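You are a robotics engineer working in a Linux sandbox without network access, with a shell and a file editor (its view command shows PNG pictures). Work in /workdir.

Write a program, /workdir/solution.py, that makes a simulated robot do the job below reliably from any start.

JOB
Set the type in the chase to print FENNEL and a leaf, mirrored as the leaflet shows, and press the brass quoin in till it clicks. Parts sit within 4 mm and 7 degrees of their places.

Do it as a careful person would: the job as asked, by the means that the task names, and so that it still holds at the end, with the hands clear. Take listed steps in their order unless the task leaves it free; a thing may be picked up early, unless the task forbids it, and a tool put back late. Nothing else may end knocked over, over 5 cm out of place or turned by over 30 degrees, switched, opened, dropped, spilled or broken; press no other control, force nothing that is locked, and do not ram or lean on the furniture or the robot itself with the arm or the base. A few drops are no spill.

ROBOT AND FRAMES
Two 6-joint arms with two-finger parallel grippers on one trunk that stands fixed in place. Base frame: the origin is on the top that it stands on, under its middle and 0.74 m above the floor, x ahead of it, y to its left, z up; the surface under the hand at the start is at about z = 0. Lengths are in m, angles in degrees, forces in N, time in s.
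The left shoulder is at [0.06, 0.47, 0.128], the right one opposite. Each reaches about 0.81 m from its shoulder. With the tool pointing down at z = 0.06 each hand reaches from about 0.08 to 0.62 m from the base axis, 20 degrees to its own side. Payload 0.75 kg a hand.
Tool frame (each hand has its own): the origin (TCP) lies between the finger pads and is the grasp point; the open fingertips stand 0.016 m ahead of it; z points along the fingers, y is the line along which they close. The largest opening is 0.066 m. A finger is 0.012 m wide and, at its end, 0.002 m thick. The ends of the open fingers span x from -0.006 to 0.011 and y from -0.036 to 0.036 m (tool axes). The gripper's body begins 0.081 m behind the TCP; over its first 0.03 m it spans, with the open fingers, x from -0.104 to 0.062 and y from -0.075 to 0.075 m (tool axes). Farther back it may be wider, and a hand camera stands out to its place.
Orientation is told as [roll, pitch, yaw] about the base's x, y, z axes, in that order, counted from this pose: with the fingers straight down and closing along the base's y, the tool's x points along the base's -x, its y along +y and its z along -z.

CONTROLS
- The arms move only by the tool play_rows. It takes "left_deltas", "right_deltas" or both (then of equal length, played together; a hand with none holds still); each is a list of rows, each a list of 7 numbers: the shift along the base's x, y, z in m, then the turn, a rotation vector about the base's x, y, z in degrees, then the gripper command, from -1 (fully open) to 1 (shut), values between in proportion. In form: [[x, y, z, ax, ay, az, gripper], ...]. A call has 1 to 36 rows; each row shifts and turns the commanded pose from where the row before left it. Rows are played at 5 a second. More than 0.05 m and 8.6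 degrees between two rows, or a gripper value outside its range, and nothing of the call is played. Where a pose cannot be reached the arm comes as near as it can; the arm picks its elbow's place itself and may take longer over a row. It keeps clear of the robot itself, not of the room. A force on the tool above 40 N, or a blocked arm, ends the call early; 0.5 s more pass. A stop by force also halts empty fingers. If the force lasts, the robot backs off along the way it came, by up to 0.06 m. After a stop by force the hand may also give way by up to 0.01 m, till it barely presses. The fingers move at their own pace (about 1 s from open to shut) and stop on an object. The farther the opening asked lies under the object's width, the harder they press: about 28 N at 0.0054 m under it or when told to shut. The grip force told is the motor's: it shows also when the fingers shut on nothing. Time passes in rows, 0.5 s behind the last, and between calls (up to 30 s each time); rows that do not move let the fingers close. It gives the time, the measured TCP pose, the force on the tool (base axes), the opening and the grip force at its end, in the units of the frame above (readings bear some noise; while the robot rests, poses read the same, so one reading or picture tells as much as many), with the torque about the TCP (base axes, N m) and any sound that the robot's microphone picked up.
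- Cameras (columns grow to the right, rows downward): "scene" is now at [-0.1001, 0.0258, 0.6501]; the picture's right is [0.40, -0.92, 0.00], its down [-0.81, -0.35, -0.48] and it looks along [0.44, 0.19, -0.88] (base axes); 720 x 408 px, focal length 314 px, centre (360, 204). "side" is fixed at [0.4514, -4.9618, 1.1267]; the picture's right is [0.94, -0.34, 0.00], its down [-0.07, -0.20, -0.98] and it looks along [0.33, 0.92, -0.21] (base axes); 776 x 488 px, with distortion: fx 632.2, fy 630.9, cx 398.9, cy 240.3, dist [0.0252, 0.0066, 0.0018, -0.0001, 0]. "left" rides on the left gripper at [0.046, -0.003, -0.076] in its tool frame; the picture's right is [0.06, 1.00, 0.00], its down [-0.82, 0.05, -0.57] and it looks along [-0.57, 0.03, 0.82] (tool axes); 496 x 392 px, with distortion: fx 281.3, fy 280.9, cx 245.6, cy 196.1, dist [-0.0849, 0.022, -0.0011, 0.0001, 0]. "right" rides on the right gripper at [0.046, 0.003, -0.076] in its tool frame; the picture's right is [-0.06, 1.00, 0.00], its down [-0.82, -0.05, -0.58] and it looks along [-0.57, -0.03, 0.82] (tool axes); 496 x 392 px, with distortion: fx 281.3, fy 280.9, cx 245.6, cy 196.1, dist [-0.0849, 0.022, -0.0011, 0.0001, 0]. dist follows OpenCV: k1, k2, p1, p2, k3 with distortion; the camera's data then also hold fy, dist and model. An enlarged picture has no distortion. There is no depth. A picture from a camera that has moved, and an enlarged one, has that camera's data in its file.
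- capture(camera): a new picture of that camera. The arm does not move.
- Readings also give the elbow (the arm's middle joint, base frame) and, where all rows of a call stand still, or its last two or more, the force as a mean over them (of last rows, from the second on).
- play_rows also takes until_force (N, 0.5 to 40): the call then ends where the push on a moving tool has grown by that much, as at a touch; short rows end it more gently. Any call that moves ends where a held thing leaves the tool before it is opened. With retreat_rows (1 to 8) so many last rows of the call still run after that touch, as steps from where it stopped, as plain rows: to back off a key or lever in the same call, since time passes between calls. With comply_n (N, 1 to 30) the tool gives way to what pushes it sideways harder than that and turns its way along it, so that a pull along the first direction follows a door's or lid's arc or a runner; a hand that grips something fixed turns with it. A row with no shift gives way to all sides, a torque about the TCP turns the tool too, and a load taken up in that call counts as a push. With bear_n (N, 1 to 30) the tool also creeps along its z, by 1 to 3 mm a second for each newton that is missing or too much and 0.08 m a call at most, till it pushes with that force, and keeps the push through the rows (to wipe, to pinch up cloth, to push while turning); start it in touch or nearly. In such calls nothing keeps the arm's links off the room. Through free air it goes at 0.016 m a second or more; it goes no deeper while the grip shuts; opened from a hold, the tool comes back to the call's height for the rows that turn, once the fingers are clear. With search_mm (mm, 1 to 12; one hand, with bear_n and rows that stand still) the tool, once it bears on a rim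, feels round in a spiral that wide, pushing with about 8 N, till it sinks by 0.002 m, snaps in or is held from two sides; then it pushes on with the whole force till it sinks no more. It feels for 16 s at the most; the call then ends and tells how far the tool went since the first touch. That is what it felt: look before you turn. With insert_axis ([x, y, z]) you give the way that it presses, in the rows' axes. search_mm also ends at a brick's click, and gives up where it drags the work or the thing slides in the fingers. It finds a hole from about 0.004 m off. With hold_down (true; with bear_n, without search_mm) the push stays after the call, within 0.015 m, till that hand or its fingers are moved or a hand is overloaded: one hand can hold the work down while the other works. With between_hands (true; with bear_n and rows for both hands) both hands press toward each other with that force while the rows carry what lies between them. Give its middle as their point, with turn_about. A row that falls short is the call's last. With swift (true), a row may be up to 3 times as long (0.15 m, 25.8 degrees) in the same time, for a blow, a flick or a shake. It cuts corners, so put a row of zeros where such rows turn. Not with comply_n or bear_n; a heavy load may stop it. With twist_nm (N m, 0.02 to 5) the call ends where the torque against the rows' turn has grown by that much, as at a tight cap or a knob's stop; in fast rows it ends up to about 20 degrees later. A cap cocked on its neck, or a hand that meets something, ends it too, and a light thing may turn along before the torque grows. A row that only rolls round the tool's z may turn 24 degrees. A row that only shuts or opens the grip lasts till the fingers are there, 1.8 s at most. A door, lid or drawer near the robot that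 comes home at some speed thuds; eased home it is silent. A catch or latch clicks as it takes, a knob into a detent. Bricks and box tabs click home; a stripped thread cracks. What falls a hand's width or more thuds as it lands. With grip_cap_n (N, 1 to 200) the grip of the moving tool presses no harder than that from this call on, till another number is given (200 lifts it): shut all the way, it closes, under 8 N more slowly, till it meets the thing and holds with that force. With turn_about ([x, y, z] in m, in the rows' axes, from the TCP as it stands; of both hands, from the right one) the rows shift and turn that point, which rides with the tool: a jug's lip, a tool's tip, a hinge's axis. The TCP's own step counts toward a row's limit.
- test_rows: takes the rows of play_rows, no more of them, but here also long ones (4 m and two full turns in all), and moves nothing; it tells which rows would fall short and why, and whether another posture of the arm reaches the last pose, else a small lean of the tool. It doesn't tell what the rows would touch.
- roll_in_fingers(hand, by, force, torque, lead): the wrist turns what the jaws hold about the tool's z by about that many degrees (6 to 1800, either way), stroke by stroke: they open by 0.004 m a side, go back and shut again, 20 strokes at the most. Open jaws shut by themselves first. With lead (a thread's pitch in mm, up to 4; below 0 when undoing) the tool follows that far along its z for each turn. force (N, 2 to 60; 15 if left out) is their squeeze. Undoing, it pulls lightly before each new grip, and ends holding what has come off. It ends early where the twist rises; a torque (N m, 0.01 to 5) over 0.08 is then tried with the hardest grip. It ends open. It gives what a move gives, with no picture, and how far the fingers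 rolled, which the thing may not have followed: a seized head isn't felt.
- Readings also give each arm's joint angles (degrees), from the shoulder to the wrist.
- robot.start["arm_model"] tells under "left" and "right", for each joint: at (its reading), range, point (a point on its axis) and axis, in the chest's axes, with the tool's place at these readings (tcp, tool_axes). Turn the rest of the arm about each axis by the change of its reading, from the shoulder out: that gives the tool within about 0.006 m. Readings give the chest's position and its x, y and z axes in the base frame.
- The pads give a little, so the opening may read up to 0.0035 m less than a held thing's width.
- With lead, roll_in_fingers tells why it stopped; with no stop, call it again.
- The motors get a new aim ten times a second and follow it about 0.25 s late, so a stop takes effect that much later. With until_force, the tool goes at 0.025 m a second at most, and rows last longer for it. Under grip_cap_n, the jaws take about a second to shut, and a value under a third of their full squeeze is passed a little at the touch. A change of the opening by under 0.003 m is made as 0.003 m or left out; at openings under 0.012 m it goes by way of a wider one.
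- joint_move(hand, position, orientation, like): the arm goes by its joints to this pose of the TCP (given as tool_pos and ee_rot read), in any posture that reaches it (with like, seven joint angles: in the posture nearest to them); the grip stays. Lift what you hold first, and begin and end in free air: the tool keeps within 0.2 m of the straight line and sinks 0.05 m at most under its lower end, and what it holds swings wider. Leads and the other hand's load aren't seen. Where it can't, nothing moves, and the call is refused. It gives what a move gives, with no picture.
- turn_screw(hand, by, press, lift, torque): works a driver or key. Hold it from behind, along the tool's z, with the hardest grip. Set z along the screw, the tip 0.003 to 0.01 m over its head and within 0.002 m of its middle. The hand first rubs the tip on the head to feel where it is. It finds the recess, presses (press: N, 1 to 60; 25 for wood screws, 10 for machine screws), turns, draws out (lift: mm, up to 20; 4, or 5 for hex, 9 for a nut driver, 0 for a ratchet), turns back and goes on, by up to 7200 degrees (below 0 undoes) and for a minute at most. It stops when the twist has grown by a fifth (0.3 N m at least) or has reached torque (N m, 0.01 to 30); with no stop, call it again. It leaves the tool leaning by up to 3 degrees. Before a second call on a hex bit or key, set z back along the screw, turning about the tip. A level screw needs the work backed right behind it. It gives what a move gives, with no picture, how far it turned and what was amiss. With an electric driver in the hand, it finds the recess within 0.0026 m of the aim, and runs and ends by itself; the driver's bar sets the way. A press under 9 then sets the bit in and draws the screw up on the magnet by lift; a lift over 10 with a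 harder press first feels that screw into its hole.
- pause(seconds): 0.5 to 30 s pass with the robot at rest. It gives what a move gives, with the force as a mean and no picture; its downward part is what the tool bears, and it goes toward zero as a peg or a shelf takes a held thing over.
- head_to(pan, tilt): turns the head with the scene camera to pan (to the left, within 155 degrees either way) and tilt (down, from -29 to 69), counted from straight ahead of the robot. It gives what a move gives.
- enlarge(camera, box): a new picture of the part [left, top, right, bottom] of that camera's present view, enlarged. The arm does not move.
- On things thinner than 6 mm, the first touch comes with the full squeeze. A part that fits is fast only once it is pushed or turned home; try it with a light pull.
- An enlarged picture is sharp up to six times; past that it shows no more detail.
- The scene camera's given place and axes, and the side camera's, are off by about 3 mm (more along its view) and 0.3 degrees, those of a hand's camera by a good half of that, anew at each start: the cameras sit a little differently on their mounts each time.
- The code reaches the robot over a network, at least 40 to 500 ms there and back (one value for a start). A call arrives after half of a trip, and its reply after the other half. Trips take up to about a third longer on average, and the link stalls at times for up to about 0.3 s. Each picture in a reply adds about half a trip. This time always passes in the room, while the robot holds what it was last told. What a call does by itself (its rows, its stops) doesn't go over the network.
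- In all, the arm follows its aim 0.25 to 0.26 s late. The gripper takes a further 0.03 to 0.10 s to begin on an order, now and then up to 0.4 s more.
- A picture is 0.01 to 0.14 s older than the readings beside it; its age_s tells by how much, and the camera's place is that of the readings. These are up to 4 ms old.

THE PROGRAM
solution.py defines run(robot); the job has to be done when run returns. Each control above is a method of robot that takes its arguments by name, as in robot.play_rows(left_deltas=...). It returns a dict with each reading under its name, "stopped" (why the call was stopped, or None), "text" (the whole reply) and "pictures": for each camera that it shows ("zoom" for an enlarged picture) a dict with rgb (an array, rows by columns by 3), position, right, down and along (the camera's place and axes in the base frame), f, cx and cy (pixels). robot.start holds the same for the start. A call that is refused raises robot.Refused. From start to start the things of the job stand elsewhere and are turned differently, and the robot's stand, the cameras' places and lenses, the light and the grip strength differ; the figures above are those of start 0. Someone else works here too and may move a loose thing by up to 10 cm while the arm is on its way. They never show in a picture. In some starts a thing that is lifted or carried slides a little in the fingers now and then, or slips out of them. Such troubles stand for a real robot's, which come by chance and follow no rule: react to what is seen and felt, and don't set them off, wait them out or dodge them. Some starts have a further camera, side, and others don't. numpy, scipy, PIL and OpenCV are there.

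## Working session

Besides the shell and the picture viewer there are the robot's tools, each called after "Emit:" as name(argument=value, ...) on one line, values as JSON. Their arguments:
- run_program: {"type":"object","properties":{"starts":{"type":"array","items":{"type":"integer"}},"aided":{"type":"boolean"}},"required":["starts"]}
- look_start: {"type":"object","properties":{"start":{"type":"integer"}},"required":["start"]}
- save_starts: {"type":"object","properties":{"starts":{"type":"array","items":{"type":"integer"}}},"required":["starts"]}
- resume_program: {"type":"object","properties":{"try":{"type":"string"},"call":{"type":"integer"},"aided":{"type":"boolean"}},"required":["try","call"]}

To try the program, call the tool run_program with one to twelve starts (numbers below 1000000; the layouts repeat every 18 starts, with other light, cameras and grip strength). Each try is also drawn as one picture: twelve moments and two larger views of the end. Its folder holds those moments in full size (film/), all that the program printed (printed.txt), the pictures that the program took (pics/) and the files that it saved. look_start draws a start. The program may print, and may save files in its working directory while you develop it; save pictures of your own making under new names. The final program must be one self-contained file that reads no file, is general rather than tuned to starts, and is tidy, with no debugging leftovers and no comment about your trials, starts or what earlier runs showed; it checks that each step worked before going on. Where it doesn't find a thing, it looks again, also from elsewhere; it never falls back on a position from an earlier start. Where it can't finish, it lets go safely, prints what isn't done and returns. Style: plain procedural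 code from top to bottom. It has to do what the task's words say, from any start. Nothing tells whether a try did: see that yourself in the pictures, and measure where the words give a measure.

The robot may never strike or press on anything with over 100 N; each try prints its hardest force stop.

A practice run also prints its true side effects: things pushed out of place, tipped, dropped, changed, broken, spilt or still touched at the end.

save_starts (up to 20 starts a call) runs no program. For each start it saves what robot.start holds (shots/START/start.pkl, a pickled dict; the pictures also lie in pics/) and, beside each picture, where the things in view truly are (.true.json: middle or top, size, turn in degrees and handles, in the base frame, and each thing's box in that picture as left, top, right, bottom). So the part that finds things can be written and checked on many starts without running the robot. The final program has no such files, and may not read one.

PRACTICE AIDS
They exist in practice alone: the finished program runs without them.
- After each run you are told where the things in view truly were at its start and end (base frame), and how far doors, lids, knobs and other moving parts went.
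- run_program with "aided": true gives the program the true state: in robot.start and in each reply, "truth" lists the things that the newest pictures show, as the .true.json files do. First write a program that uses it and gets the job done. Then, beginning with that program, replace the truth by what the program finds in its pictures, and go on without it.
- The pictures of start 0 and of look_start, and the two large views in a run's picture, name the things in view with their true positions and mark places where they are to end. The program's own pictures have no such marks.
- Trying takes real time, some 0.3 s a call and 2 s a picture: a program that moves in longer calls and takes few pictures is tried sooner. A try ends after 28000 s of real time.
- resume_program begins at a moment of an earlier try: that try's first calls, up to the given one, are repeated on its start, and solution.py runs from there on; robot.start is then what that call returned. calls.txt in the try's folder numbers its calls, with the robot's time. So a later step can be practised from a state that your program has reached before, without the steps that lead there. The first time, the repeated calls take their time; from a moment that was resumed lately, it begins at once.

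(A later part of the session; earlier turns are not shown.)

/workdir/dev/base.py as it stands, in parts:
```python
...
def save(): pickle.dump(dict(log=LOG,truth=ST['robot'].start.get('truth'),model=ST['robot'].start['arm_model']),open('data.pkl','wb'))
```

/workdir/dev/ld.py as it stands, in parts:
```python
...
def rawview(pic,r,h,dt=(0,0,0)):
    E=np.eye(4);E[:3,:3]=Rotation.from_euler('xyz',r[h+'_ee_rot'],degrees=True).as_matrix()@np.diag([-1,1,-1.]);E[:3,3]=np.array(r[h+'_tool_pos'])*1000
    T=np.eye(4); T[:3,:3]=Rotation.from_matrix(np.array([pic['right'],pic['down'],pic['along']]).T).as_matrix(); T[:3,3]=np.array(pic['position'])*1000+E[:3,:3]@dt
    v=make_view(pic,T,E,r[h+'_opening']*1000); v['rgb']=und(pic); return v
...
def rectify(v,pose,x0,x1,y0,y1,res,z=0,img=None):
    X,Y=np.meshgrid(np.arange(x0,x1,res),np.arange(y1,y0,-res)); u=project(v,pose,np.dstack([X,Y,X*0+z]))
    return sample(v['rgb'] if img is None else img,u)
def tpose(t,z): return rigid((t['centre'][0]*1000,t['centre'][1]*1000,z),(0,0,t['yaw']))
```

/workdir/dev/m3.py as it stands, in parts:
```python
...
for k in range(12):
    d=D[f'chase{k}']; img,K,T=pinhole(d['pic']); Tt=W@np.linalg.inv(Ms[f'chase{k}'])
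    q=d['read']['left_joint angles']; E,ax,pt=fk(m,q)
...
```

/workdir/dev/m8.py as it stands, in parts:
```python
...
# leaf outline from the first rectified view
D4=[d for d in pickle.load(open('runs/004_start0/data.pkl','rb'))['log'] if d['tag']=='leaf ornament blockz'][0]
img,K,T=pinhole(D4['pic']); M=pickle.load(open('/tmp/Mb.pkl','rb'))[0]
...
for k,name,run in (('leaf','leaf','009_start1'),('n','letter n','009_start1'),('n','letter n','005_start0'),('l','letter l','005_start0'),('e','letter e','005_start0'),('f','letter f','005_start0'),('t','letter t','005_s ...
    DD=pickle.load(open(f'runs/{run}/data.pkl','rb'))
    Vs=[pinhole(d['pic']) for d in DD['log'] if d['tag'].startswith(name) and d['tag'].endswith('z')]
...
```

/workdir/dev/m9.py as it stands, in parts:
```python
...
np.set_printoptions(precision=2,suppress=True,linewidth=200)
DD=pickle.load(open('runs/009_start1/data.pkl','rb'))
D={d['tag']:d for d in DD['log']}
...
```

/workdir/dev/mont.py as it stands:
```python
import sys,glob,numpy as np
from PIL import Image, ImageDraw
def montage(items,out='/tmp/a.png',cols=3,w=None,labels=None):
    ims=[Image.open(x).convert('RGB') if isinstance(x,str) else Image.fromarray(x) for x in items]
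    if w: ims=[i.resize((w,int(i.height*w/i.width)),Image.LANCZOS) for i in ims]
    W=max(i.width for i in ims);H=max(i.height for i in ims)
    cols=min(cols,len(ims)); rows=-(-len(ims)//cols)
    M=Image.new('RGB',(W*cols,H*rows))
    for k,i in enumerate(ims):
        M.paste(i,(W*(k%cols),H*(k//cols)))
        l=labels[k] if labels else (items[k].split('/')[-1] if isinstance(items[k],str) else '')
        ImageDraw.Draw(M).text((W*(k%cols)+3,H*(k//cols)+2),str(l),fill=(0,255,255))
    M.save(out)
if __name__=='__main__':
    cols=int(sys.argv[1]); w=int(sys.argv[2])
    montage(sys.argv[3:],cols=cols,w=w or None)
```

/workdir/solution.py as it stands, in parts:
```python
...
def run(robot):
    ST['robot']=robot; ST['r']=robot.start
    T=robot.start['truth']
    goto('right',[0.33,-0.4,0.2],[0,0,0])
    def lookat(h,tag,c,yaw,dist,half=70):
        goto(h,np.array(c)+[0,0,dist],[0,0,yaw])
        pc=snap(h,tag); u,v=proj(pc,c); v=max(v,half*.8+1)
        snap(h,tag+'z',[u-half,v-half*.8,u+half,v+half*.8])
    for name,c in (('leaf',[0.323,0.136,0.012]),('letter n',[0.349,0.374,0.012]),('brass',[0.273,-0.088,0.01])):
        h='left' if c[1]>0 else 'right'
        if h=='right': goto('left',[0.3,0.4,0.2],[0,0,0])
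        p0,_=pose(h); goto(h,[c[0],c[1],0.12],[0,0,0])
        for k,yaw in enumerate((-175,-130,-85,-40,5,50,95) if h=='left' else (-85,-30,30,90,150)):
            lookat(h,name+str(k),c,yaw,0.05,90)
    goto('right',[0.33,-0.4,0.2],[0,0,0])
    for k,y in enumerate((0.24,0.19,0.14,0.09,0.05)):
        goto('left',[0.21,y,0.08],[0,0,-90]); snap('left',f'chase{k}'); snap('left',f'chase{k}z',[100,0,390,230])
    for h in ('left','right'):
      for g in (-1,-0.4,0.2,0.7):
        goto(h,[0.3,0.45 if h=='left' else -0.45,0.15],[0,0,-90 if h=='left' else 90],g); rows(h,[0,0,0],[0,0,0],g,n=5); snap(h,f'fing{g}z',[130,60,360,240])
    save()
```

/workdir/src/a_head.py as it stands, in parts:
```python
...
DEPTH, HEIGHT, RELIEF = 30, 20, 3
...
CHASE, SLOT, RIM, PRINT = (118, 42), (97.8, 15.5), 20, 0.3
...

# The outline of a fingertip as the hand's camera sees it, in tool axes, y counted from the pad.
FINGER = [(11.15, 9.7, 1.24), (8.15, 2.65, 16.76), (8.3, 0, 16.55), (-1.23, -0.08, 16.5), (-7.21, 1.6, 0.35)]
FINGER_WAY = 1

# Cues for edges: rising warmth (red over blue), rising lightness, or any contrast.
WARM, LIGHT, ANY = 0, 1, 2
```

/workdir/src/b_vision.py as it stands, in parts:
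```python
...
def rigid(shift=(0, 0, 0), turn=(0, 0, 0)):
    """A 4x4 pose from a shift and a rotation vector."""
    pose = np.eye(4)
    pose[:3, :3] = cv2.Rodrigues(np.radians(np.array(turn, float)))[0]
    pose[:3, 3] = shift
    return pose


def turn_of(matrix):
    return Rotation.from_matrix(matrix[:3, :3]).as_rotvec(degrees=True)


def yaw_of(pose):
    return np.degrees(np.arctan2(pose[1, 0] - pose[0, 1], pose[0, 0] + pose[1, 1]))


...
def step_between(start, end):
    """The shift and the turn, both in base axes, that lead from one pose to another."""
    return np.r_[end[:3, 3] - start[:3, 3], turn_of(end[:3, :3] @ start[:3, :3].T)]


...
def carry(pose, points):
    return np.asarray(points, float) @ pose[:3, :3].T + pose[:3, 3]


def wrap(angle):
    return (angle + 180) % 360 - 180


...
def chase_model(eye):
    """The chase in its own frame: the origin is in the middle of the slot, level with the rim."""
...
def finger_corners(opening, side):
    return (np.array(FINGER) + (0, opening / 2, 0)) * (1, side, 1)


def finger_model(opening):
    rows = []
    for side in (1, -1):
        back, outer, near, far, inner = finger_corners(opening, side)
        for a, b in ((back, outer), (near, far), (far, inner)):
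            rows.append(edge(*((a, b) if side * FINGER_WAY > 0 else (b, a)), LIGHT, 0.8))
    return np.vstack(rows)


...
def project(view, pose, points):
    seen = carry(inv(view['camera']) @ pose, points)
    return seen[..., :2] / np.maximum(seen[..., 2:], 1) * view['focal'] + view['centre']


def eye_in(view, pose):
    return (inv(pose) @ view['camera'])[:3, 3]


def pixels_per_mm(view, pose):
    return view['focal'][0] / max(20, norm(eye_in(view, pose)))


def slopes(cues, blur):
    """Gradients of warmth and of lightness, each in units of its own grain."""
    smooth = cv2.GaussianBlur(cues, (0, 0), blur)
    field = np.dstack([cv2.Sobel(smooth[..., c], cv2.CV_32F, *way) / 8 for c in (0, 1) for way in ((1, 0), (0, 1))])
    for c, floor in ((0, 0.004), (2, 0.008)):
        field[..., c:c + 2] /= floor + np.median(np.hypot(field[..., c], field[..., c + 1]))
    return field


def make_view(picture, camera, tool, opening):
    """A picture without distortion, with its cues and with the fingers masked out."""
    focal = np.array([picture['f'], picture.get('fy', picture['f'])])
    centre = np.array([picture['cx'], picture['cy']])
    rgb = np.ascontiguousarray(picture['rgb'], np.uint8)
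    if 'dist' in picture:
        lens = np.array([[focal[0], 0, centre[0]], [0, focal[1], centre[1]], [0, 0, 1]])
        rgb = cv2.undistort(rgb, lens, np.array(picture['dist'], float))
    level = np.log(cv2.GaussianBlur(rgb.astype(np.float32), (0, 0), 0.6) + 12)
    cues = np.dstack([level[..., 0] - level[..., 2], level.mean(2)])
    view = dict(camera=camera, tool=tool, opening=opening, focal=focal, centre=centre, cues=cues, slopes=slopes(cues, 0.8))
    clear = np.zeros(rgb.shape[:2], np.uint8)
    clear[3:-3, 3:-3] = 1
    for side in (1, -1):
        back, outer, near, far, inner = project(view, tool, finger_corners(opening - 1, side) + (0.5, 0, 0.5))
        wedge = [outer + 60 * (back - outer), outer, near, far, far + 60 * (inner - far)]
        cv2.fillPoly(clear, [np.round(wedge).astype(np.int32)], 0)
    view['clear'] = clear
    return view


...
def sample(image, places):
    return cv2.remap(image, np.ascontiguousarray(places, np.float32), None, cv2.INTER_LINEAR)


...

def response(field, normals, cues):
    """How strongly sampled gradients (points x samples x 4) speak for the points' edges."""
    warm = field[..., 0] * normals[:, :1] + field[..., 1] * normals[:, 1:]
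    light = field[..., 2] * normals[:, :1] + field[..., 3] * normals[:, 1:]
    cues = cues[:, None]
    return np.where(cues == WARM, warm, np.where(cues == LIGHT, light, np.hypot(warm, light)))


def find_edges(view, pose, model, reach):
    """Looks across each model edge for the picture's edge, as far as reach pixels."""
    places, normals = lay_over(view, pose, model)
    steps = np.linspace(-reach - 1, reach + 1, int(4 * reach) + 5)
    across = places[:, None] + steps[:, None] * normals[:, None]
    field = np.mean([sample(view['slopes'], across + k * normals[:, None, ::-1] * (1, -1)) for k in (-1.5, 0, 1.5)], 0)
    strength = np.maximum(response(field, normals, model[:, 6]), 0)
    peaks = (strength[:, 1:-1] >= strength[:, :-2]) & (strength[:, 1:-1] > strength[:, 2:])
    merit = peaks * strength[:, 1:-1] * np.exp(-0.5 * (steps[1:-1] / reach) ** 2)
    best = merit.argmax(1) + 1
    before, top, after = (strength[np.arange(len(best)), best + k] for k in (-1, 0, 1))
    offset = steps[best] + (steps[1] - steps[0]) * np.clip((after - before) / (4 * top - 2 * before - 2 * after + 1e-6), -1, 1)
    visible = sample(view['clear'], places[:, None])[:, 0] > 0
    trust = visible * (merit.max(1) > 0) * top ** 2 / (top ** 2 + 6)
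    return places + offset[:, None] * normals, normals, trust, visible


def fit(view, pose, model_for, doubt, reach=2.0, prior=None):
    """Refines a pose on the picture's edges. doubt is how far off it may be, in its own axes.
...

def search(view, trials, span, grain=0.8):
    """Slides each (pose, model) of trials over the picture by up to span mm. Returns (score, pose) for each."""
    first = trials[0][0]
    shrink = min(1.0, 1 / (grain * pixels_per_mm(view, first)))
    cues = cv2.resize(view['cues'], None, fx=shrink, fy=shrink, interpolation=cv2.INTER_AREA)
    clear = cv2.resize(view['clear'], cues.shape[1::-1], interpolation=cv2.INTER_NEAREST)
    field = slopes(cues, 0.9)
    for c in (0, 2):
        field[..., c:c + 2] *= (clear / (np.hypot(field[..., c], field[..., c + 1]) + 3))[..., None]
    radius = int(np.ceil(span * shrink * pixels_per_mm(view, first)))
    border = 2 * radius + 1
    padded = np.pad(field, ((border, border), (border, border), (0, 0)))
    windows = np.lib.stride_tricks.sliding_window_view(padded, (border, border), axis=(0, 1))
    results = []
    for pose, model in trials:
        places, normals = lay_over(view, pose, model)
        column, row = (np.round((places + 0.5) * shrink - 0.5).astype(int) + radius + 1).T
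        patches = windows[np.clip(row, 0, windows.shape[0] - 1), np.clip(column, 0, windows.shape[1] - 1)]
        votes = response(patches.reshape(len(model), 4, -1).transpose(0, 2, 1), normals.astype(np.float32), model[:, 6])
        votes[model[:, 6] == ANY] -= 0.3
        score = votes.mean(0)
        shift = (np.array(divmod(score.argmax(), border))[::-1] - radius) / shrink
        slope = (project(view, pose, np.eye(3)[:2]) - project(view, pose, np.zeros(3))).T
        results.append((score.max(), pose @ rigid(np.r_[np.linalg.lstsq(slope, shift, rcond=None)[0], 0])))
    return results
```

View /tmp/a.png

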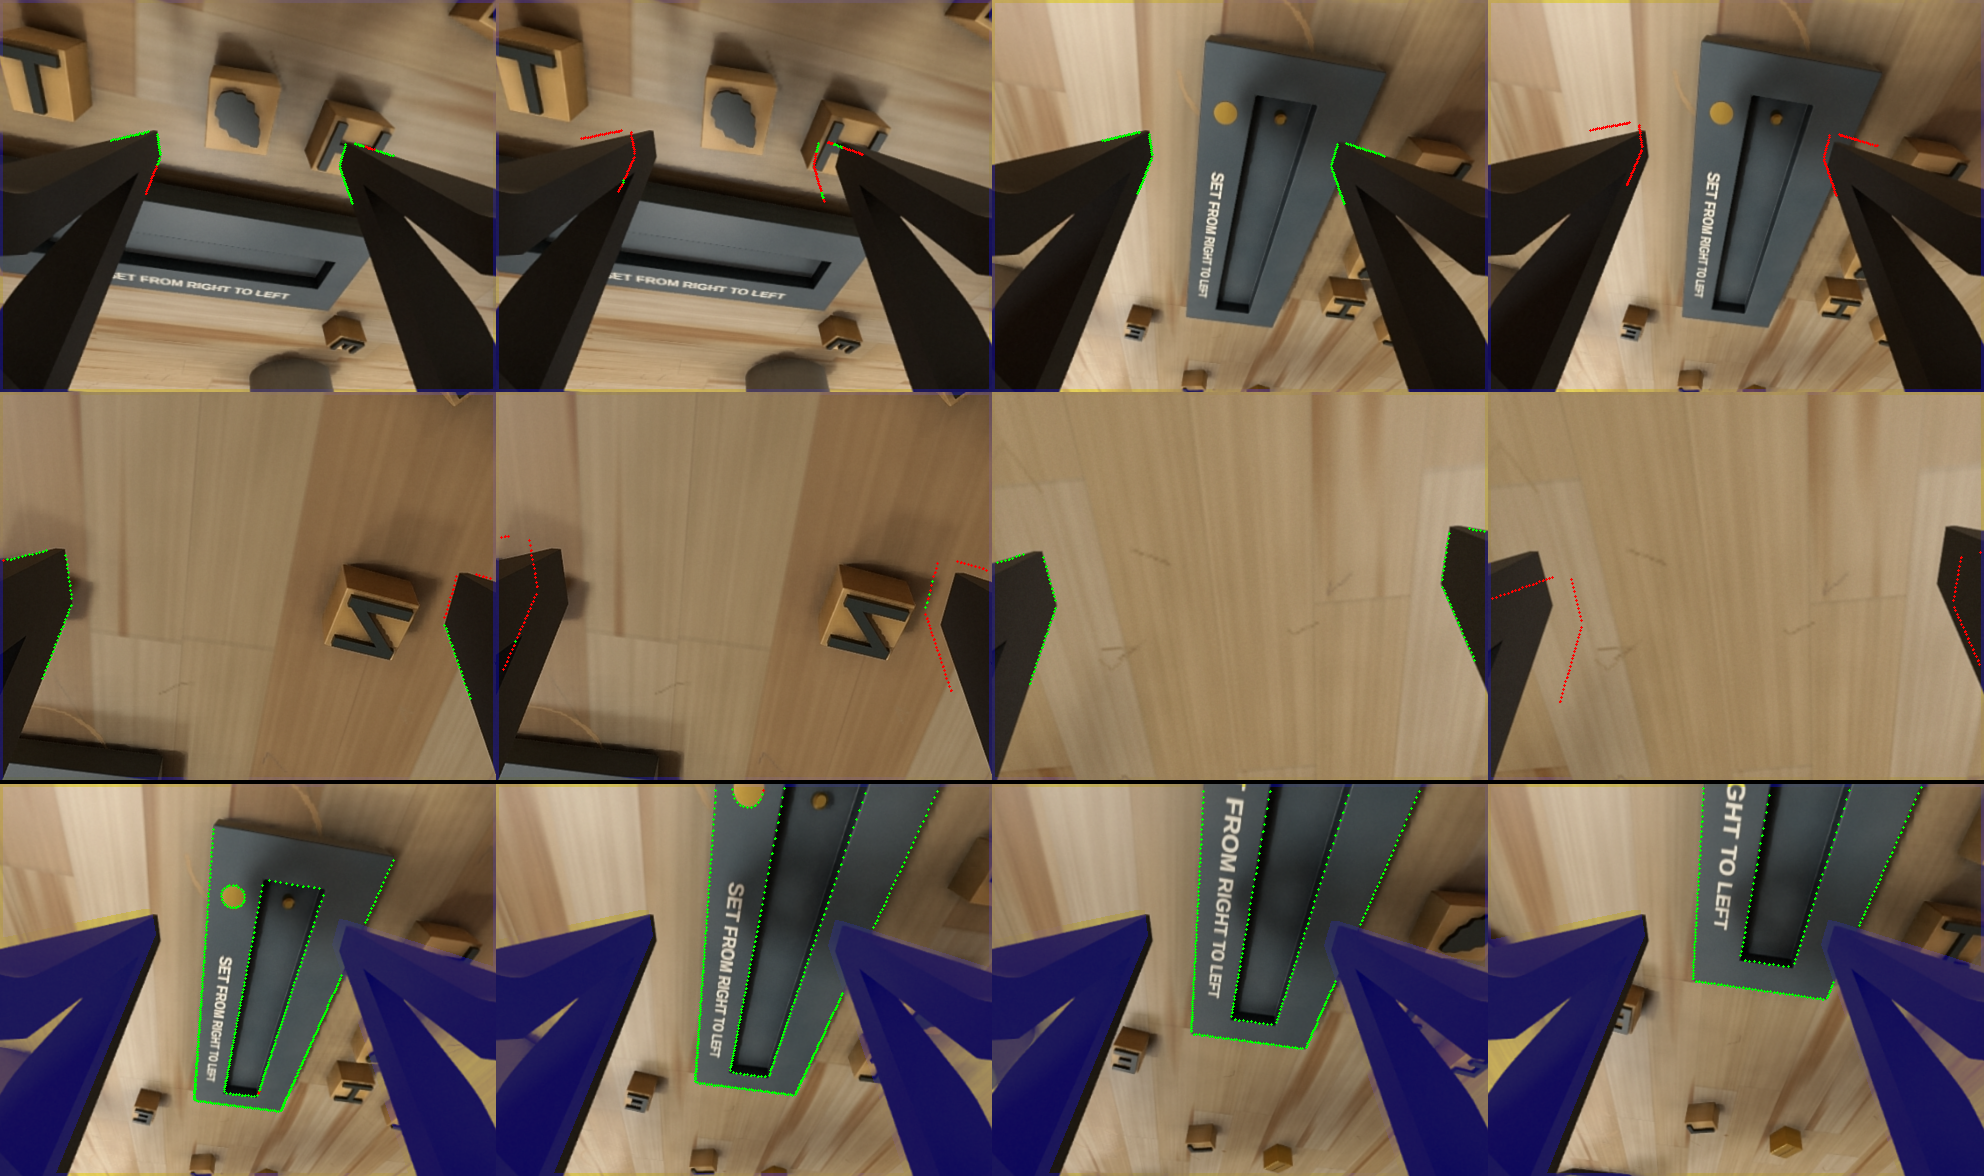

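```bash
cd /workdir; sed -i '/^FINGER_WAY/d' src/a_head.py; sed -i 's/if side \* FINGER_WAY > 0/if side > 0/' src/b_vision.py; cat > /tmp/t2.py <<'E'
exec(open('/workdir/dev/ld.py').read())
out=[];acc=[];
for run,ks in(('009_start1',range(4)),('004_start0',range(12))):
  DD=pickle.load(open(f'runs/{run}/data.pkl','rb')); D={d['tag']:d for d in DD['log']}
  t=[t for t in DD['truth'] if 'chase' in t['name']][0]
  for k in ks:
    d=D[f'chase{k}']; v=rawview(d['pic'],d['read'],'left'); P=tpose(t,20)
    c=inv(P)@v['tool']; c=rigid((c[0,3],0,0))
    tr=[P@c@rigid(turn=(0,0,a))@inv(c) for a in np.arange(-6,7,2)]; tr=[(p,chase_model(eye_in(v,p))) for p in tr]
    s,p=max(search(v,tr,20,1.2),key=lambda a:a[0]); r=fit(v,p,chase_model,(20,20,10,5,5,5),5); r=fit(v,r['pose'],chase_model,(20,20,10,5,5,5),2)
    print(run,k,round(s,2),round(r['score'],2),eye_in(v,r['pose']),np.sqrt(np.diag(r['spread'])))
    if r['score']<.8 or r['spread'][0,0]>.1: continue
    z=rawview(D[f'chase{k}z']['pic'],d['read'],'left')
    for vv in(z,v):
        a=rectify(vv,r['pose'],-100,100,-40,-20,.1,PRINT,vv['cues'][...,1]); m=rectify(vv,r['pose'],-100,100,-40,-20,.1,PRINT,vv['clear'])
        X=np.arange(-100,100,.1); w=(vv['focal'][0]/norm(np.c_[X,X*0-30,X*0]-eye_in(vv,r['pose']),axis=1))**4
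        acc.append((a,m*w))
A=sum(a*m for a,m in acc)/(sum(m for a,m in acc)+1e-9); np.save('/tmp/text.npy',A)
im=np.clip((A-3.8)*160,0,255).astype(np.uint8); im=np.dstack([im]*3)
for x in range(-100,100,5): cv2.line(im,((x+100)*10,190),((x+100)*10,200),(255,255,0)); cv2.putText(im,str(x),((x+100)*10-10,185),0,.35,(255,255,0))
montage([im],cols=1)
band=A[70:130]; pr=A[:,500:1800].mean(1); print('y edges',-20-np.gradient(pr).argmax()*.1,-20-np.gradient(pr).argmin()*.1)
lo=np.percentile(A[65:125],12,axis=0); thr=(np.percentile(lo[500:1800],30)+np.percentile(lo[500:1800],97))/2
b=np.diff((lo>thr).astype(int)); st=np.where(b==1)[0];en=np.where(b==-1)[0]
print([(round(float((s+e)/20-99.95),2),round(float(e-s)/10,1)) for s,e in zip(st,en)])
E
python3 /tmp/t2.py
```

```text
009_start1 0 0.69 0.94 [-141.53  -23.84  140.88] [0.16 0.05 0.15 0.28 0.07 0.04]
009_start1 1 0.57 0.95 [-93.52 -25.73 132.76] [0.17 0.04 0.14 0.23 0.08 0.04]
009_start1 2 0.44 0.96 [-39.57 -21.48 136.06] [0.44 0.06 0.19 0.28 0.19 0.06]
009_start1 3 0.31 0.96 [  9.37 -22.83 136.21] [0.38 0.12 0.38 0.31 0.36 0.1 ]
004_start0 0 0.69 0.88 [-131.92   -5.42  216.29] [0.2  0.07 0.25 0.54 0.13 0.05]
004_start0 1 0.62 0.87 [-108.67   -6.02  144.57] [0.12 0.06 0.12 0.3  0.08 0.03]
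004_start0 2 0.55 0.82 [-90.52  -8.22 104.26] [0.13 0.05 0.08 0.19 0.05 0.03]
004_start0 3 0.43 0.88 [-42.89 -10.68  99.44] [0.35 0.05 0.1  0.19 0.11 0.04]
004_start0 4 0.21 0.76 [ 39.26  -8.6  101.55] [0.28 0.21 0.44 0.27 0.36 0.14]
004_start0 5 0.3 0.87 [ 92.   -49.8  101.53] [0.36 0.32 0.87 0.84 0.47 0.22]
004_start0 6 0.63 0.9 [ 18.9  -49.43 185.92] [0.34 0.06 0.12 0.23 0.29 0.09]
004_start0 7 0.36 0.87 [-73.66 -45.57 108.93] [0.14 0.17 0.53 0.28 0.27 0.1 ]
004_start0 8 0.28 0.81 [-27.14  -4.05 110.09] [0.18 0.17 0.31 0.28 0.24 0.12]
004_start0 9 0.63 0.84 [ 92.21   4.39 193.16] [0.58 0.07 0.24 0.51 0.22 0.05]
004_start0 10 0.21 0.54 [-85.15  34.32 102.53] [0.13 0.09 0.33 0.39 0.23 0.11]
004_start0 11 0.21 0.66 [ 72.75  39.87 102.28] [0.23 0.25 0.61 0.38 0.45 0.16]
y edges -25.4 -32.5
[(-41.5, 1.3), (-33.1, 1.9), (-26.15, 2.0), (-19.95, 2.0), (-15.85, 1.0), (-12.05, 1.0), (-7.55, 1.0), (-4.45, 1.8), (-2.7, 0.1), (0.9, 1.9), (6.45, 1.8), (10.4, 0.9), (13.7, 1.9), (16.75, 1.0), (24.4, 1.9), (28.8, 1.9), (33.3, 1.9), (42.15, 2.0), (46.7, 1.5), (51.15, 1.6), (57.15, 2.4), (63.85, 3.4), (69.7, 2.7), (78.05, 1.8)]
```

View /tmp/a.png

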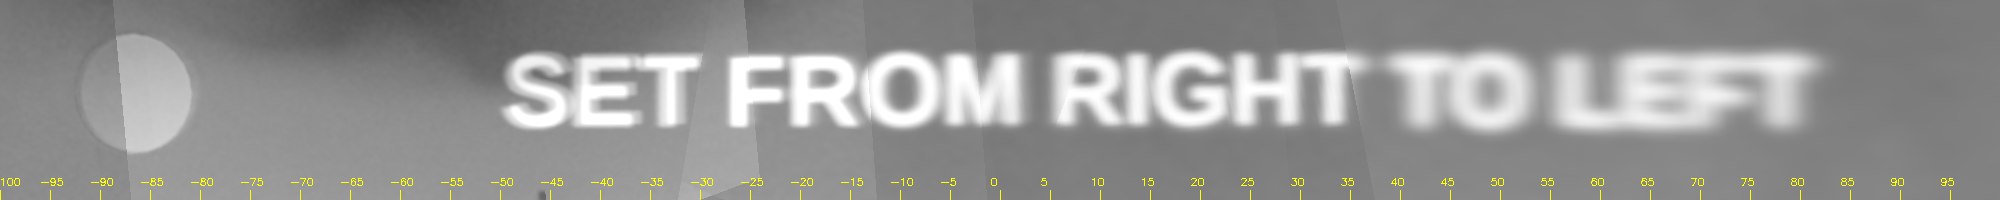

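```bash
cd /workdir; python3 - <<'E'
s=open('src/b_vision.py').read()
i=s.index('def search(')
s=s[:i]+'''def flatten(view, plane, size, grain):
    """The cues and the mask as they lie on the xy plane of a pose, size cells to each side of its origin."""
    cells = np.arange(-size, size + 1) * grain
    x, y = np.meshgrid(cells, cells)
    places = project(view, plane, np.dstack([x, y, 0 * x]))
    blur = max(0.3, 0.4 * grain * pixels_per_mm(view, plane))
    clear = cv2.erode(sample(view['clear'], places), np.ones((3, 3)))
    return sample(cv2.GaussianBlur(view['cues'], (0, 0), blur), places), clear


def search(view, plane, trials, span, grain=0.8):
    """Slides each (pose, model) of trials along a plane by up to span. Returns the best (score, pose) of each."""
    eye = eye_in(view, plane)

    def on_plane(pose, points):
        points = carry(inv(plane) @ pose, points)
        return (eye + (points - eye) * eye[2] / (eye[2] - points[:, 2:])) @ (1, 1j, 0) / grain

    laid = [(on_plane(pose, model[:, :3]), on_plane(pose, model[:, :3] + 0.1 * model[:, 3:6])) for pose, model in trials]
    radius = int(span / grain)
    size = radius + int(max(np.abs(places).max() for places, _ in laid)) + 2
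    cues, clear = flatten(view, plane, size, grain)
    warm, light = np.moveaxis(slopes(cues, 0.8, clear).view(np.complex64) * clear[..., None], 2, 0)
    fields = np.array([warm / (abs(warm) + 3), light / (abs(light) + 3),
                       (warm ** 2 + light ** 2) / (abs(warm) ** 2 + abs(light) ** 2 + 12)])
    windows = np.lib.stride_tricks.sliding_window_view(fields, (2 * radius + 1,) * 2, axis=(1, 2))
    results = []
    for (pose, model), (places, ahead) in zip(trials, laid):
        cue = model[:, 6].astype(int)
        normals = (-1j * (ahead - places) / (abs(ahead - places) + 1e-9)) ** np.where(cue == ANY, 2, 1)
        rows, columns = np.round([places.imag, places.real]).astype(int) + size - radius
        votes = np.tensordot(normals.conj().astype(np.complex64), windows[cue, rows, columns], 1).real / len(cue)
        row, column = np.unravel_index(votes.argmax(), votes.shape)
        shift = plane[:3, :2] @ (column - radius, row - radius) * grain
        results.append((votes.max(), rigid(shift) @ pose))
    return results
'''
s=s.replace("def slopes(cues, blur):","def slopes(cues, blur, clear):")
s=s.replace("np.median(np.hypot(field[..., c], field[..., c + 1]))","np.median(np.r_[0, np.hypot(field[..., c], field[..., c + 1])[clear > 0]])")
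s=s.replace(", cues=cues, slopes=slopes(cues, 0.8))",", cues=cues)")
s=s.replace("""    view['clear'] = clear
    return view""","""    return dict(view, clear=clear, slopes=slopes(cues, 0.8, clear))""")
s=s.replace("finger_corners(opening - 1, side) + (0.5, 0, 0.5))","finger_corners(opening - 1, side) - (0.5, 0, 0.5))")
i=s.index('def response(');j=s.index('def find_edges')
s=s[:i]+s[j:]
s=s.replace("""    strength = np.maximum(response(field, normals, model[:, 6]), 0)
""","""    warm, light = (field[..., c] * normals[:, :1] + field[..., c + 1] * normals[:, 1:] for c in (0, 2))
    strength = np.maximum(np.choose(model[:, 6:].astype(int), [warm, light, np.hypot(warm, light)]), 0)
""")
open('src/b_vision.py','w').write(s)
s=open('src/a_head.py').read()
s=s.replace("[(11.15, 9.7, 1.24), (8.15, 2.65, 16.76), (8.3, 0, 16.55), (-1.23, -0.08, 16.5), (-7.21, 1.6, 0.35)]","[(-11.15, 9.7, -1.24), (-8.15, 2.65, -16.76), (-8.3, 0, -16.55), (1.23, -0.08, -16.5), (7.21, 1.6, -0.35)]")
s=s.replace("# The outline of a fingertip as the hand's camera sees it, in tool axes, y counted from the pad.","""# The hand. Its frame is the tool frame turned upright: with the fingers down, z is up and the camera is at -x.
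# FINGER is the outline of a fingertip as that camera sees it, y counted from the pad.""")
s=s.replace("\n# Cues for edges","PAD = np.array([-3.5, 0, -16.5])\nOPEN = 66\nHANDS = ('left', 'right')\n\n# Cues for edges")
open('src/a_head.py','w').write(s)
s=open('dev/ld.py').read()
s=s.replace(".as_matrix()@np.diag([-1,1,-1.])",".as_matrix()")
open('dev/ld.py','w').write(s)
E
python3 -c "
import pickle
d=pickle.load(open('shots/0/start.pkl','rb')); print(d['arm_model']); print([k for k in d])"
cat > src/c_motion.py <<'E'


# ---------------------------------------------------------------- the arms

def start_job(robot):
    """All that is known while the job runs. The belief holds the errors of both arms' joint readings and the chase's x, y and yaw."""
    chest = np.eye(4)
    chest[:3, :3] = np.array(robot.start['chest axes']).T
    chest[:3, 3] = np.array(robot.start['chest position']) * 1000
    job = dict(robot=robot, reading=robot.start, pieces=[], chase=None, leaflet=None, belief=np.zeros(15),
               doubt=np.diag(np.array([0.7, 0.7, 0.7, 2.5, 2.5, 2.5] * 2 + [1e3, 1e3, 1e2]) ** 2))
    for index, hand in enumerate(HANDS):
        model = robot.start['arm_model'][hand]
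        moving = np.ptp(model['range'], axis=1) > 1
        tool = np.eye(4)
        tool[:3, :3] = Rotation.from_matrix(np.array(model['tool_axes']).T * (-1, 1, -1)).as_matrix()
        tool[:3, 3] = np.array(model['tcp']) * 1000
        job[hand] = dict(moving=moving, at=np.array(model['at'])[moving], range=np.array(model['range'])[moving],
                         axes=np.array(model['axis'])[moving] @ chest[:3, :3].T, tool=chest @ tool,
                         points=carry(chest, np.array(model['point'])[moving] * 1000),
                         part=slice(6 * index, 6 * index + 6), mount=np.zeros(3), opening=OPEN, held=None)
    return job


def forward(arm, joints):
    """The hand's pose at these joint angles, and the step that one degree of each joint gives it."""
    pose, axes, points = np.eye(4), [], []
    for axis, point, angle in zip(arm['axes'], arm['points'], joints - arm['at']):
        axes.append(pose[:3, :3] @ axis)
        points.append(carry(pose, point))
        link = rigid(turn=axis * angle)
        link[:3, 3] = point - link[:3, :3] @ point
        pose = pose @ link
    pose = pose @ arm['tool']
    return pose, np.r_[np.radians(np.cross(axes, pose[:3, 3] - points)).T, np.transpose(axes)]


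def joints_for(arm, pose, joints):
    """The joint angles for a pose, sought from the given ones."""
    for _ in range(40):
        now, rates = forward(arm, joints)
        miss = step_between(now, pose)
        if np.abs(miss).max() < 0.01:
            break
        change = np.linalg.solve(rates.T @ rates + 0.01 * np.eye(6), rates.T @ miss)
        joints = joints + change / max(1, np.abs(change).max() / 20)
    return joints


def read_joints(job, hand):
    return np.array(job['reading'][hand + '_joint angles'])[job[hand]['moving']]


def read_pose(job, hand):
    pose = rigid(np.array(job['reading'][hand + '_tool_pos']) * 1000)
    pose[:3, :3] = Rotation.from_euler('xyz', job['reading'][hand + '_ee_rot'], degrees=True).as_matrix()
    return pose


def read_opening(job, hand):
    return job['reading'][hand + '_opening'] * 1000


def hand_pose(job, hand):
    """Where the hand truly is, as far as the errors of its readings are known."""
    arm, joints = job[hand], read_joints(job, hand)
    return forward(arm, joints + job['belief'][arm['part']])[0] @ inv(forward(arm, joints)[0]) @ read_pose(job, hand)


def chase_pose(job):
    x, y, yaw = job['belief'][12:]
    return rigid((x, y, RIM), (0, 0, yaw))


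def learn(job, hand, view, found, of_chase):
    """Corrects the arm's readings by a fit of something that lies flat. Returns its corrected pose."""
    arm, pose, before = job[hand], found['pose'], hand_pose(job, hand)
    lever = np.eye(6)
    lever[:3, 3:] = np.radians(np.cross(np.eye(3), pose[:3, 3] - before[:3, 3])).T
    effect = np.zeros((6, 15))
    effect[:, arm['part']] = lever @ forward(arm, read_joints(job, hand) + job['belief'][arm['part']])[1]
    effect[(0, 1, 5), (12, 13, 14)] = -1
    axes = np.kron(np.eye(2), pose[:3, :3])
    sight = np.r_[pose[:3, 3] - view['camera'][:3, 3], 0, 0, 0] * (0.003 if of_chase else 0.012)
    noise = (4 * axes @ found['spread'] @ axes.T + np.outer(sight, sight)
             + lever @ np.diag([1, 1, 1, 0.3, 0.3, 0.3]) ** 2 @ lever.T)
    flat = chase_pose(job) if of_chase else rigid((*pose[:2, 3], HEIGHT), (0, 0, yaw_of(pose)))
    used = slice(0, 6) if of_chase else slice(2, 5)
    effect, noise, miss = effect[used], noise[used, used], step_between(pose, flat)[used]
    job['doubt'][arm['part'], arm['part']] += np.diag([0.03, 0.03, 0.03, 0.1, 0.1, 0.1]) ** 2
    trust = inv(effect @ job['doubt'] @ effect.T + noise)
    trust /= max(1, miss @ trust @ miss / 12)
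    gain = job['doubt'] @ effect.T @ trust
    job['belief'] = job['belief'] + gain @ miss
    job['doubt'] = job['doubt'] - gain @ effect @ job['doubt']
    return hand_pose(job, hand) @ inv(before) @ pose


def bearing(job, hand, pose):
    """How far a pose is from the arm's shoulder, and in which direction."""
    x, y = pose[:2, 3] - job[hand]['points'][0, :2]
    return np.hypot(x, y), np.degrees(np.arctan2(y, x))


def twist_of(job, hand, pose):
    """How far the wrist is turned from its middle at this pose."""
    return wrap(yaw_of(pose) - bearing(job, hand, pose)[1])


def route(job, hand, goals, pace=30):
    """The rows (as steps) that lead the hand along straight lines through the goals, without overturning the wrist."""
    arm, errors = job[hand], job['belief'][job[hand]['part']]
    start, joints, read, steps = hand_pose(job, hand), read_joints(job, hand) + errors, read_pose(job, hand), []
    for goal in goals:
        ends = [np.r_[pose[:3, 3], turn_of(pose @ rigid(turn=(0, 0, -yaw_of(pose)))), twist_of(job, hand, pose)]
                for pose in (start, goal)]
        change = ends[1] - ends[0]
        swing = abs(change[6] + wrap(bearing(job, hand, goal)[1] - bearing(job, hand, start)[1]))
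        count = int(1.3 * max(norm(change[:3]) / pace, (norm(change[3:6]) + swing) / 8)) + 1
        for share in np.arange(1, count + 1) / count:
            place = ends[0] + change * (share - 0.05 * np.sin(2 * np.pi * share))
            pose = rigid(place[:3], place[3:6])
            pose = pose @ rigid(turn=(0, 0, place[6] + bearing(job, hand, pose)[1]))
            joints = joints_for(arm, pose, joints)
            aim = pose @ inv(forward(arm, joints)[0]) @ forward(arm, joints - errors)[0]
            step = step_between(read, aim)
            parts = int(max(norm(step[:3]) / 48, norm(step[3:]) / 8.4)) + 1
            steps += [step / parts] * parts
            read = aim
        start = goal
    return steps


def as_rows(job, hand, steps):
    grip = 1 - 2 * job[hand]['opening'] / OPEN
    return [[*(np.array(step[:3]) / 1000).tolist(), *np.array(step[3:], float).tolist(), grip] for step in steps]


def play(job, hand, steps, **options):
    """Plays steps as rows. Returns why they were stopped, or None."""
    rows = as_rows(job, hand, steps)
    for first in range(0, len(rows), 36):
        job['reading'] = job['robot'].play_rows(**{hand + '_deltas': rows[first:first + 36]}, **options)
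        if job['reading']['stopped']:
            break
    return job['reading']['stopped']


def move(job, hand, *goals, pace=30):
    return play(job, hand, route(job, hand, goals, pace) + [STILL])


def set_fingers(job, hand, opening):
    job[hand]['opening'] = opening
    play(job, hand, [STILL] * 2)


def settle(job, hand, goal, within=(1, 1, 1, 1, 1, 1), tries=10):
    """Nudges the hand until it rests at the goal, against the friction of its joints."""
    for _ in range(tries):
        miss = step_between(hand_pose(job, hand), goal)
        if np.all(np.abs(miss) < within):
            return True
        if play(job, hand, route(job, hand, [goal])):
            break
    return False


# ---------------------------------------------------------------- looking

def photo(job, hand, around=None):
    """A view from the hand's camera; with around, an enlarged one of just these points."""
    tool = hand_pose(job, hand)
    lens = job['robot'].start['pictures'][hand]
    mount = inv(read_pose(job, hand))
    if around is None:
        picture = job['robot'].capture(camera=hand)['pictures'][hand]
    else:
        seen = carry(inv(tool @ rigid(job[hand]['mount']) @ job[hand]['camera']), around)
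        places = cv2.projectPoints(seen, np.zeros(3), np.zeros(3), np.array(
            [[lens['f'], 0, lens['cx']], [0, lens['f'], lens['cy']], [0, 0, 1.0]]), np.array(lens.get('dist', [0] * 5), float))[0][:, 0]
        frame = np.array(lens['rgb'].shape[1::-1])
        size = frame * np.clip((np.ptp(places, axis=0) / frame).max(), 1 / 6, 0.95)
        corner = np.clip((places.min(0) + places.max(0) - size) / 2, 0, frame - size)
        picture = job['robot'].enlarge(camera=hand, box=np.r_[corner, corner + size].astype(int).tolist())['pictures']['zoom']
    camera = rigid(np.array(picture['position']) * 1000)
    camera[:3, :3] = Rotation.from_matrix(np.transpose([picture['right'], picture['down'], picture['along']])).as_matrix()
    if around is None:
        job[hand]['camera'] = mount @ camera
    return make_view(picture, tool @ rigid(job[hand]['mount']) @ mount @ camera, tool, read_opening(job, hand))


def calibrate_camera(job, hand, view):
    """Finds where the camera sits on the hand from the fingertips in its picture."""
    model = finger_model(view['opening'])
    view = dict(view, clear=np.ones_like(view['clear']))
    guess = search(view, view['tool'] @ rigid(PAD), [(view['tool'], model)], 8, 0.5)[0][1]
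    found = fit(view, guess, lambda eye: model, (4, 4, 4, 0.01, 0.01, 0.01), 1.5, view['tool'])
    if found['score'] > 0.85:
        job[hand]['mount'] = job[hand]['mount'] - (inv(view['tool']) @ found['pose'])[:3, 3]
    return found['score'] > 0.85
E
echo "STILL = np.zeros(6)" >> src/a_head.py
```

```text
{'left': {'at': [18.76, -14.4, 0.0, 97.59, -0.07, 97.23, 18.68], 'range': [[-175.0, 175.0], [-104.0, 70.0], [0.0, 0.0], [2.0, 178.0], [-175.0, 175.0], [-105.0, 126.0], [-175.0, 175.0]], 'point': [[0.06, 0.47, -0.048], [0.06, 0.47, 0.0], [0.06, 0.47, 0.0], [0.044, 0.4754, 0.3054], [0.232, 0.4116, 0.3291], [0.326, 0.3796, 0.341], [0.3253, 0.38, 0.2362]], 'axis': [[0.0, 0.0, -1.0], [0.3217, 0.9469, 0.0], [0.0, 0.0, 0.0], [0.3217, 0.9469, 0.0], [-0.9402, 0.3194, -0.1185], [0.3215, 0.9469, 0.0011], [0.0066, -0.0035, 1.0]], 'slides': [False, False, False, False, False, False, False], 'tcp': [0.3248, 0.3803, 0.1412], 'tool_axes': [[-1.0, 0.0005, 0.0058], [0.0005, 1.0, 0.0034], [-0.0058, 0.0034, -1.0]]}, 'right': {'at': [0.02, -3.9, 0.0, 99.0, -0.09, 85.43, -0.22], 'range': [[-175.0, 175.0], [-104.0, 70.0], [0.0, 0.0], [2.0, 178.0], [-175.0, 175.0], [-105.0, 126.0], [-175.0, 175.0]], 'point': [[0.06, -0.47, -0.048], [0.06, -0.47, 0.0], [0.06, -0.47, 0.0], [0.099, -0.47, 0.3034], [0.2982, -0.4699, 0.2856], [0.3978, -0.4699, 0.2767], [0.3969, -0.4701, 0.172]], 'axis': [[0.0, 0.0, 1.0], [-0.0003, 1.0, 0.0], [0.0, 0.0, 0.0], [-0.0003, 1.0, 0.0], [0.996, 0.0003, -0.0889], [-0.0004, 1.0, -0.0016], [-0.0093, -0.0016, -1.0]], 'slides': [False, False, False, False, False, False, False], 'tcp': [0.3961, -0.4702, 0.077], 'tool_axes': [[-1.0, -0.0034, 0.0085], [-0.0035, 1.0, -0.0015], [-0.0085, -0.0016, -1.0]]}}
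['stopped', 'text', 'clock', 'left_tool_pos', 'left_ee_rot', 'left_wrist_force', 'left_moment', 'left_opening', 'left_gripper_force', 'left_joint angles', 'left_elbow', 'right_tool_pos', 'right_ee_rot', 'right_wrist_force', 'right_moment', 'right_opening', 'right_gripper_force', 'right_joint angles', 'right_elbow', 'chest position', 'chest axes', 'head pan, tilt', 'pictures', 'arm_model']
```

```bash
cd /workdir; python3 - <<'E'
s=open('src/c_motion.py').read()
s=s.replace("""    camera = rigid(np.array(picture['position']) * 1000)
    camera[:3, :3] = Rotation.from_matrix(np.transpose([picture['right'], picture['down'], picture['along']])).as_matrix()
    if around is None:
        job[hand]['camera'] = mount @ camera
    return make_view(picture, tool @ rigid(job[hand]['mount']) @ mount @ camera, tool, read_opening(job, hand))
""","""    return make_view(picture, camera, tool, read_opening(job, hand))
""")
s=s.replace("""    mount = inv(read_pose(job, hand))
""","""    camera = tool @ job[hand]['camera']
""")
s=s.replace("carry(inv(tool @ rigid(job[hand]['mount']) @ job[hand]['camera']), around)","carry(inv(camera), around)")
s=s.replace("""mount=np.zeros(3), opening=OPEN, held=None)
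""","""opening=OPEN, held=None)
        picture = robot.start['pictures'][hand]
        camera = rigid(np.array(picture['position']) * 1000)
        camera[:3, :3] = Rotation.from_matrix(np.transpose([picture[key] for key in ('right', 'down', 'along')])).as_matrix()
        job[hand]['camera'] = inv(read_pose(job, hand)) @ camera
""")
s=s.replace("job[hand]['mount'] = job[hand]['mount'] - (inv(view['tool']) @ found['pose'])[:3, 3]","job[hand]['camera'] = inv(found['pose']) @ view['camera']")
open('src/c_motion.py','w').write(s)
E
python3 - <<'E'
import pickle,numpy as np
D=pickle.load(open('/workdir/runs/009_start1/data.pkl','rb'))['log']
for i in (0,1,2,3,-1):
    p=D[i]['pic']; print({k:v for k,v in p.items() if k!='rgb'},p['rgb'].shape)
E
cat > dev/hook.py <<'E'


# ================= development hooks
import pickle as _pickle, time as _time, traceback as _tb
np.set_printoptions(precision=2, suppress=True, linewidth=200)
_LOG = []
_VIEWS = []
class _Rec:
    def __init__(s, r): s._r = r; s.start = r.start; s.Refused = r.Refused; s.truth = {}; s.n = 0
    def __getattr__(s, name):
        def call(**k):
            out = getattr(s._r, name)(**k); s.n += 1
            _LOG.append(dict(call=name, n=s.n, args=k, out={a: b for a, b in out.items() if a != 'pictures'}))
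            if out.get('pictures'): s.pic = list(out['pictures'].values())[0]
            if 'truth' in out: s.last_truth = out['truth']
            if name == 'play_rows' and (out['stopped'] or 'sound' in out['text'].lower()): print('   !!', s.n, out['stopped'], [l for l in out['text'].split('\n') if 'sound' in l.lower()])
            return out
        return call
_photo = photo
def photo(job, hand, around=None):
    v = _photo(job, hand, around); r = job['robot']
    v['id'] = len(_VIEWS)
    _VIEWS.append(dict(pic=r.pic, camera=v['camera'], tool=v['tool'], opening=v['opening'], hand=hand, n=r.n, fits=[], belief=job['belief'].copy(),
                       read={a: b for a, b in job['reading'].items() if a not in ('pictures', 'arm_model', 'text')}))
    return v
_fit = fit
def fit(view, pose, model_for, *a, **k):
    f = _fit(view, pose, model_for, *a, **k)
    if 'id' in view: _VIEWS[view['id']]['fits'].append(dict(f, model=model_for(eye_in(view, f['pose'])), clear=np.packbits(view['clear'])))
    return f
def _wrap(main):
    def run(robot):
        t0 = _time.time(); rec = _Rec(robot)
        try: main(rec)
        except Exception: print(_tb.format_exc())
        print('calls', rec.n, 'views', len(_VIEWS), 'cpu %.0f' % _time.process_time(), 'clock', [l['out']['clock'] for l in _LOG if 'clock' in l['out']][-1:])
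        _pickle.dump(dict(log=_LOG, views=_VIEWS, truth=robot.start.get('truth'), model=robot.start.get('arm_model')), open('data.pkl', 'wb'))
    return run
def _truth(robot, name):
    return [rigid((t['centre'][0] * 1000, t['centre'][1] * 1000, 20), (0, 0, t['yaw'])) for t in robot.start['truth'] if name in t['name']]
E
cat > dev/e1.py <<'E'
def _chase(job,hand,span):
    v=photo(job,hand); P=chase_pose(job)
    c=rigid((np.clip((inv(P)@v['tool'])[0,3],-100,100),0,0))
    tr=[P@c@rigid(turn=(0,0,a))@inv(c) for a in np.arange(-6,7,2)]; tr=[(p,chase_model(eye_in(v,p))) for p in tr]
    s,p=max(search(v,P,tr,span,1.2),key=lambda a:a[0]); r=fit(v,p,chase_model,(20,20,10,5,5,5),5); r=fit(v,r['pose'],chase_model,(20,20,10,5,5,5),2)
    print('chase',round(s,2),round(r['score'],2),step_between(P,r['pose']),end=' ')
    if r['score']>.7: q=learn(job,hand,v,r,True); print('->',step_between(chase_pose(job),q),job['belief'][[0,1,2,3,4,5,12,13,14]])
    return v
def main(robot):
    job=start_job(robot); h='left'
    C=_truth(robot,'chase')[0]; job['belief'][12:]=[*C[:2,3],yaw_of(C)]
    move(job,h,C@rigid((-100,0,130)))
    v=photo(job,h); c0=job[h]['camera']; print(calibrate_camera(job,h,v),step_between(c0,job[h]['camera']))
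    _chase(job,h,30)
    for x,y,z,a in((0,-20,120,90),(0,-20,120,30),(-50,0,80,-40),(-50,0,60,0),(20,0,60,0)):
        move(job,h,chase_pose(job)@rigid((x,y,z),(0,0,a))); _chase(job,h,15)
    C=chase_pose(job)
    move(job,h,C@rigid((0,-15,120),(0,0,90))@rigid(turn=(0,22,0))); v=_chase(job,h,10); C=chase_pose(job)
    for x in range(-100,101,50):
        for y in(-25,25): photo(job,h,carry(C,[(x-30,y-22,0),(x+30,y+22,0)]))
    # settling
    for g in((80,0,45),(80,2,45),(80,0,45),(80,0,35),(80,-.7,35),(40,0,35),(-60,0,45),(-60,1,35)):
        G=C@rigid(g); move(job,h,G); print('goal',g)
        for k in range(9):
            m=step_between(hand_pose(job,h),G); print('  ',m,job['reading']['left_wrist_force'])
            if np.abs(m).max()<.3: break
            play(job,h,route(job,h,[G]))
    # is the chase fixed?
    set_fingers(job,h,15); move(job,h,C@rigid((0,0,40))); G=C@rigid((0,0,11)); move(job,h,G); settle(job,h,G)
    for k in range(8):
        play(job,h,[np.array([3,0,0,0,0,0.])]); print('push',step_between(G,hand_pose(job,h)),job['reading']['left_wrist_force'])
    play(job,h,[np.array([-24,0,0,0,0,0.])]); move(job,h,C@rigid((0,0,60))); set_fingers(job,h,66); move(job,h,C@rigid((-60,0,80))); _chase(job,h,20)
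run=_wrap(main)
E
cat > dev/mk.sh <<'E'
#!/bin/sh
cd /workdir; cat src/[a-y]_*.py dev/hook.py "$1" > solution.py; python3 -m py_compile solution.py
E
chmod +x dev/mk.sh; dev/mk.sh dev/e1.py
```

```text
{'position': array([0.3722, 0.1384, 0.1402]), 'right': array([ 0.1535, -0.9881, -0.0106]), 'down': array([-0.8011, -0.1307,  0.584 ]), 'along': array([-0.5784, -0.0812, -0.8117]), 'f': 281.3, 'cx': 245.6, 'cy': 196.1, 'fy': 280.9, 'dist': array([-0.0849,  0.022 , -0.0011,  0.0001,  0.    ]), 'model': 'radial', 'age_s': 0.022} (392, 496, 3)
{'position': array([0.3722, 0.1384, 0.1402]), 'right': array([ 0.1535, -0.9881, -0.0107]), 'down': array([-0.8011, -0.1307,  0.584 ]), 'along': array([-0.5785, -0.0811, -0.8117]), 'f': 733.3, 'cx': 271.4, 'cy': 395.8, 'age_s': 0.035} (388, 496, 3)
{'position': array([0.3514, 0.1722, 0.1318]), 'right': array([ 0.7943, -0.6072, -0.0195]), 'down': array([-0.4884, -0.6572,  0.574 ]), 'along': array([-0.3614, -0.4465, -0.8186]), 'f': 281.3, 'cx': 245.6, 'cy': 196.1, 'fy': 280.9, 'dist': array([-0.0849,  0.022 , -0.0011,  0.0001,  0.    ]), 'model': 'radial', 'age_s': 0.028} (392, 496, 3)
{'position': array([0.3514, 0.1722, 0.1317]), 'right': array([ 0.7943, -0.6072, -0.0195]), 'down': array([-0.4883, -0.6573,  0.574 ]), 'along': array([-0.3614, -0.4465, -0.8186]), 'f': 735.5, 'cx': 238.7, 'cy': 385.3, 'age_s': 0.038} (388, 496, 3)
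{'position': array([ 0.2977, -0.497 ,  0.2257]), 'right': array([-0.9984,  0.0561,  0.0097]), 'down': array([0.0515, 0.8185, 0.5722]), 'along': array([ 0.0242,  0.5718, -0.8201]), 'f': 587.9, 'cx': 249.2, 'cy': 294.0, 'age_s': 0.037} (388, 496, 3)
```

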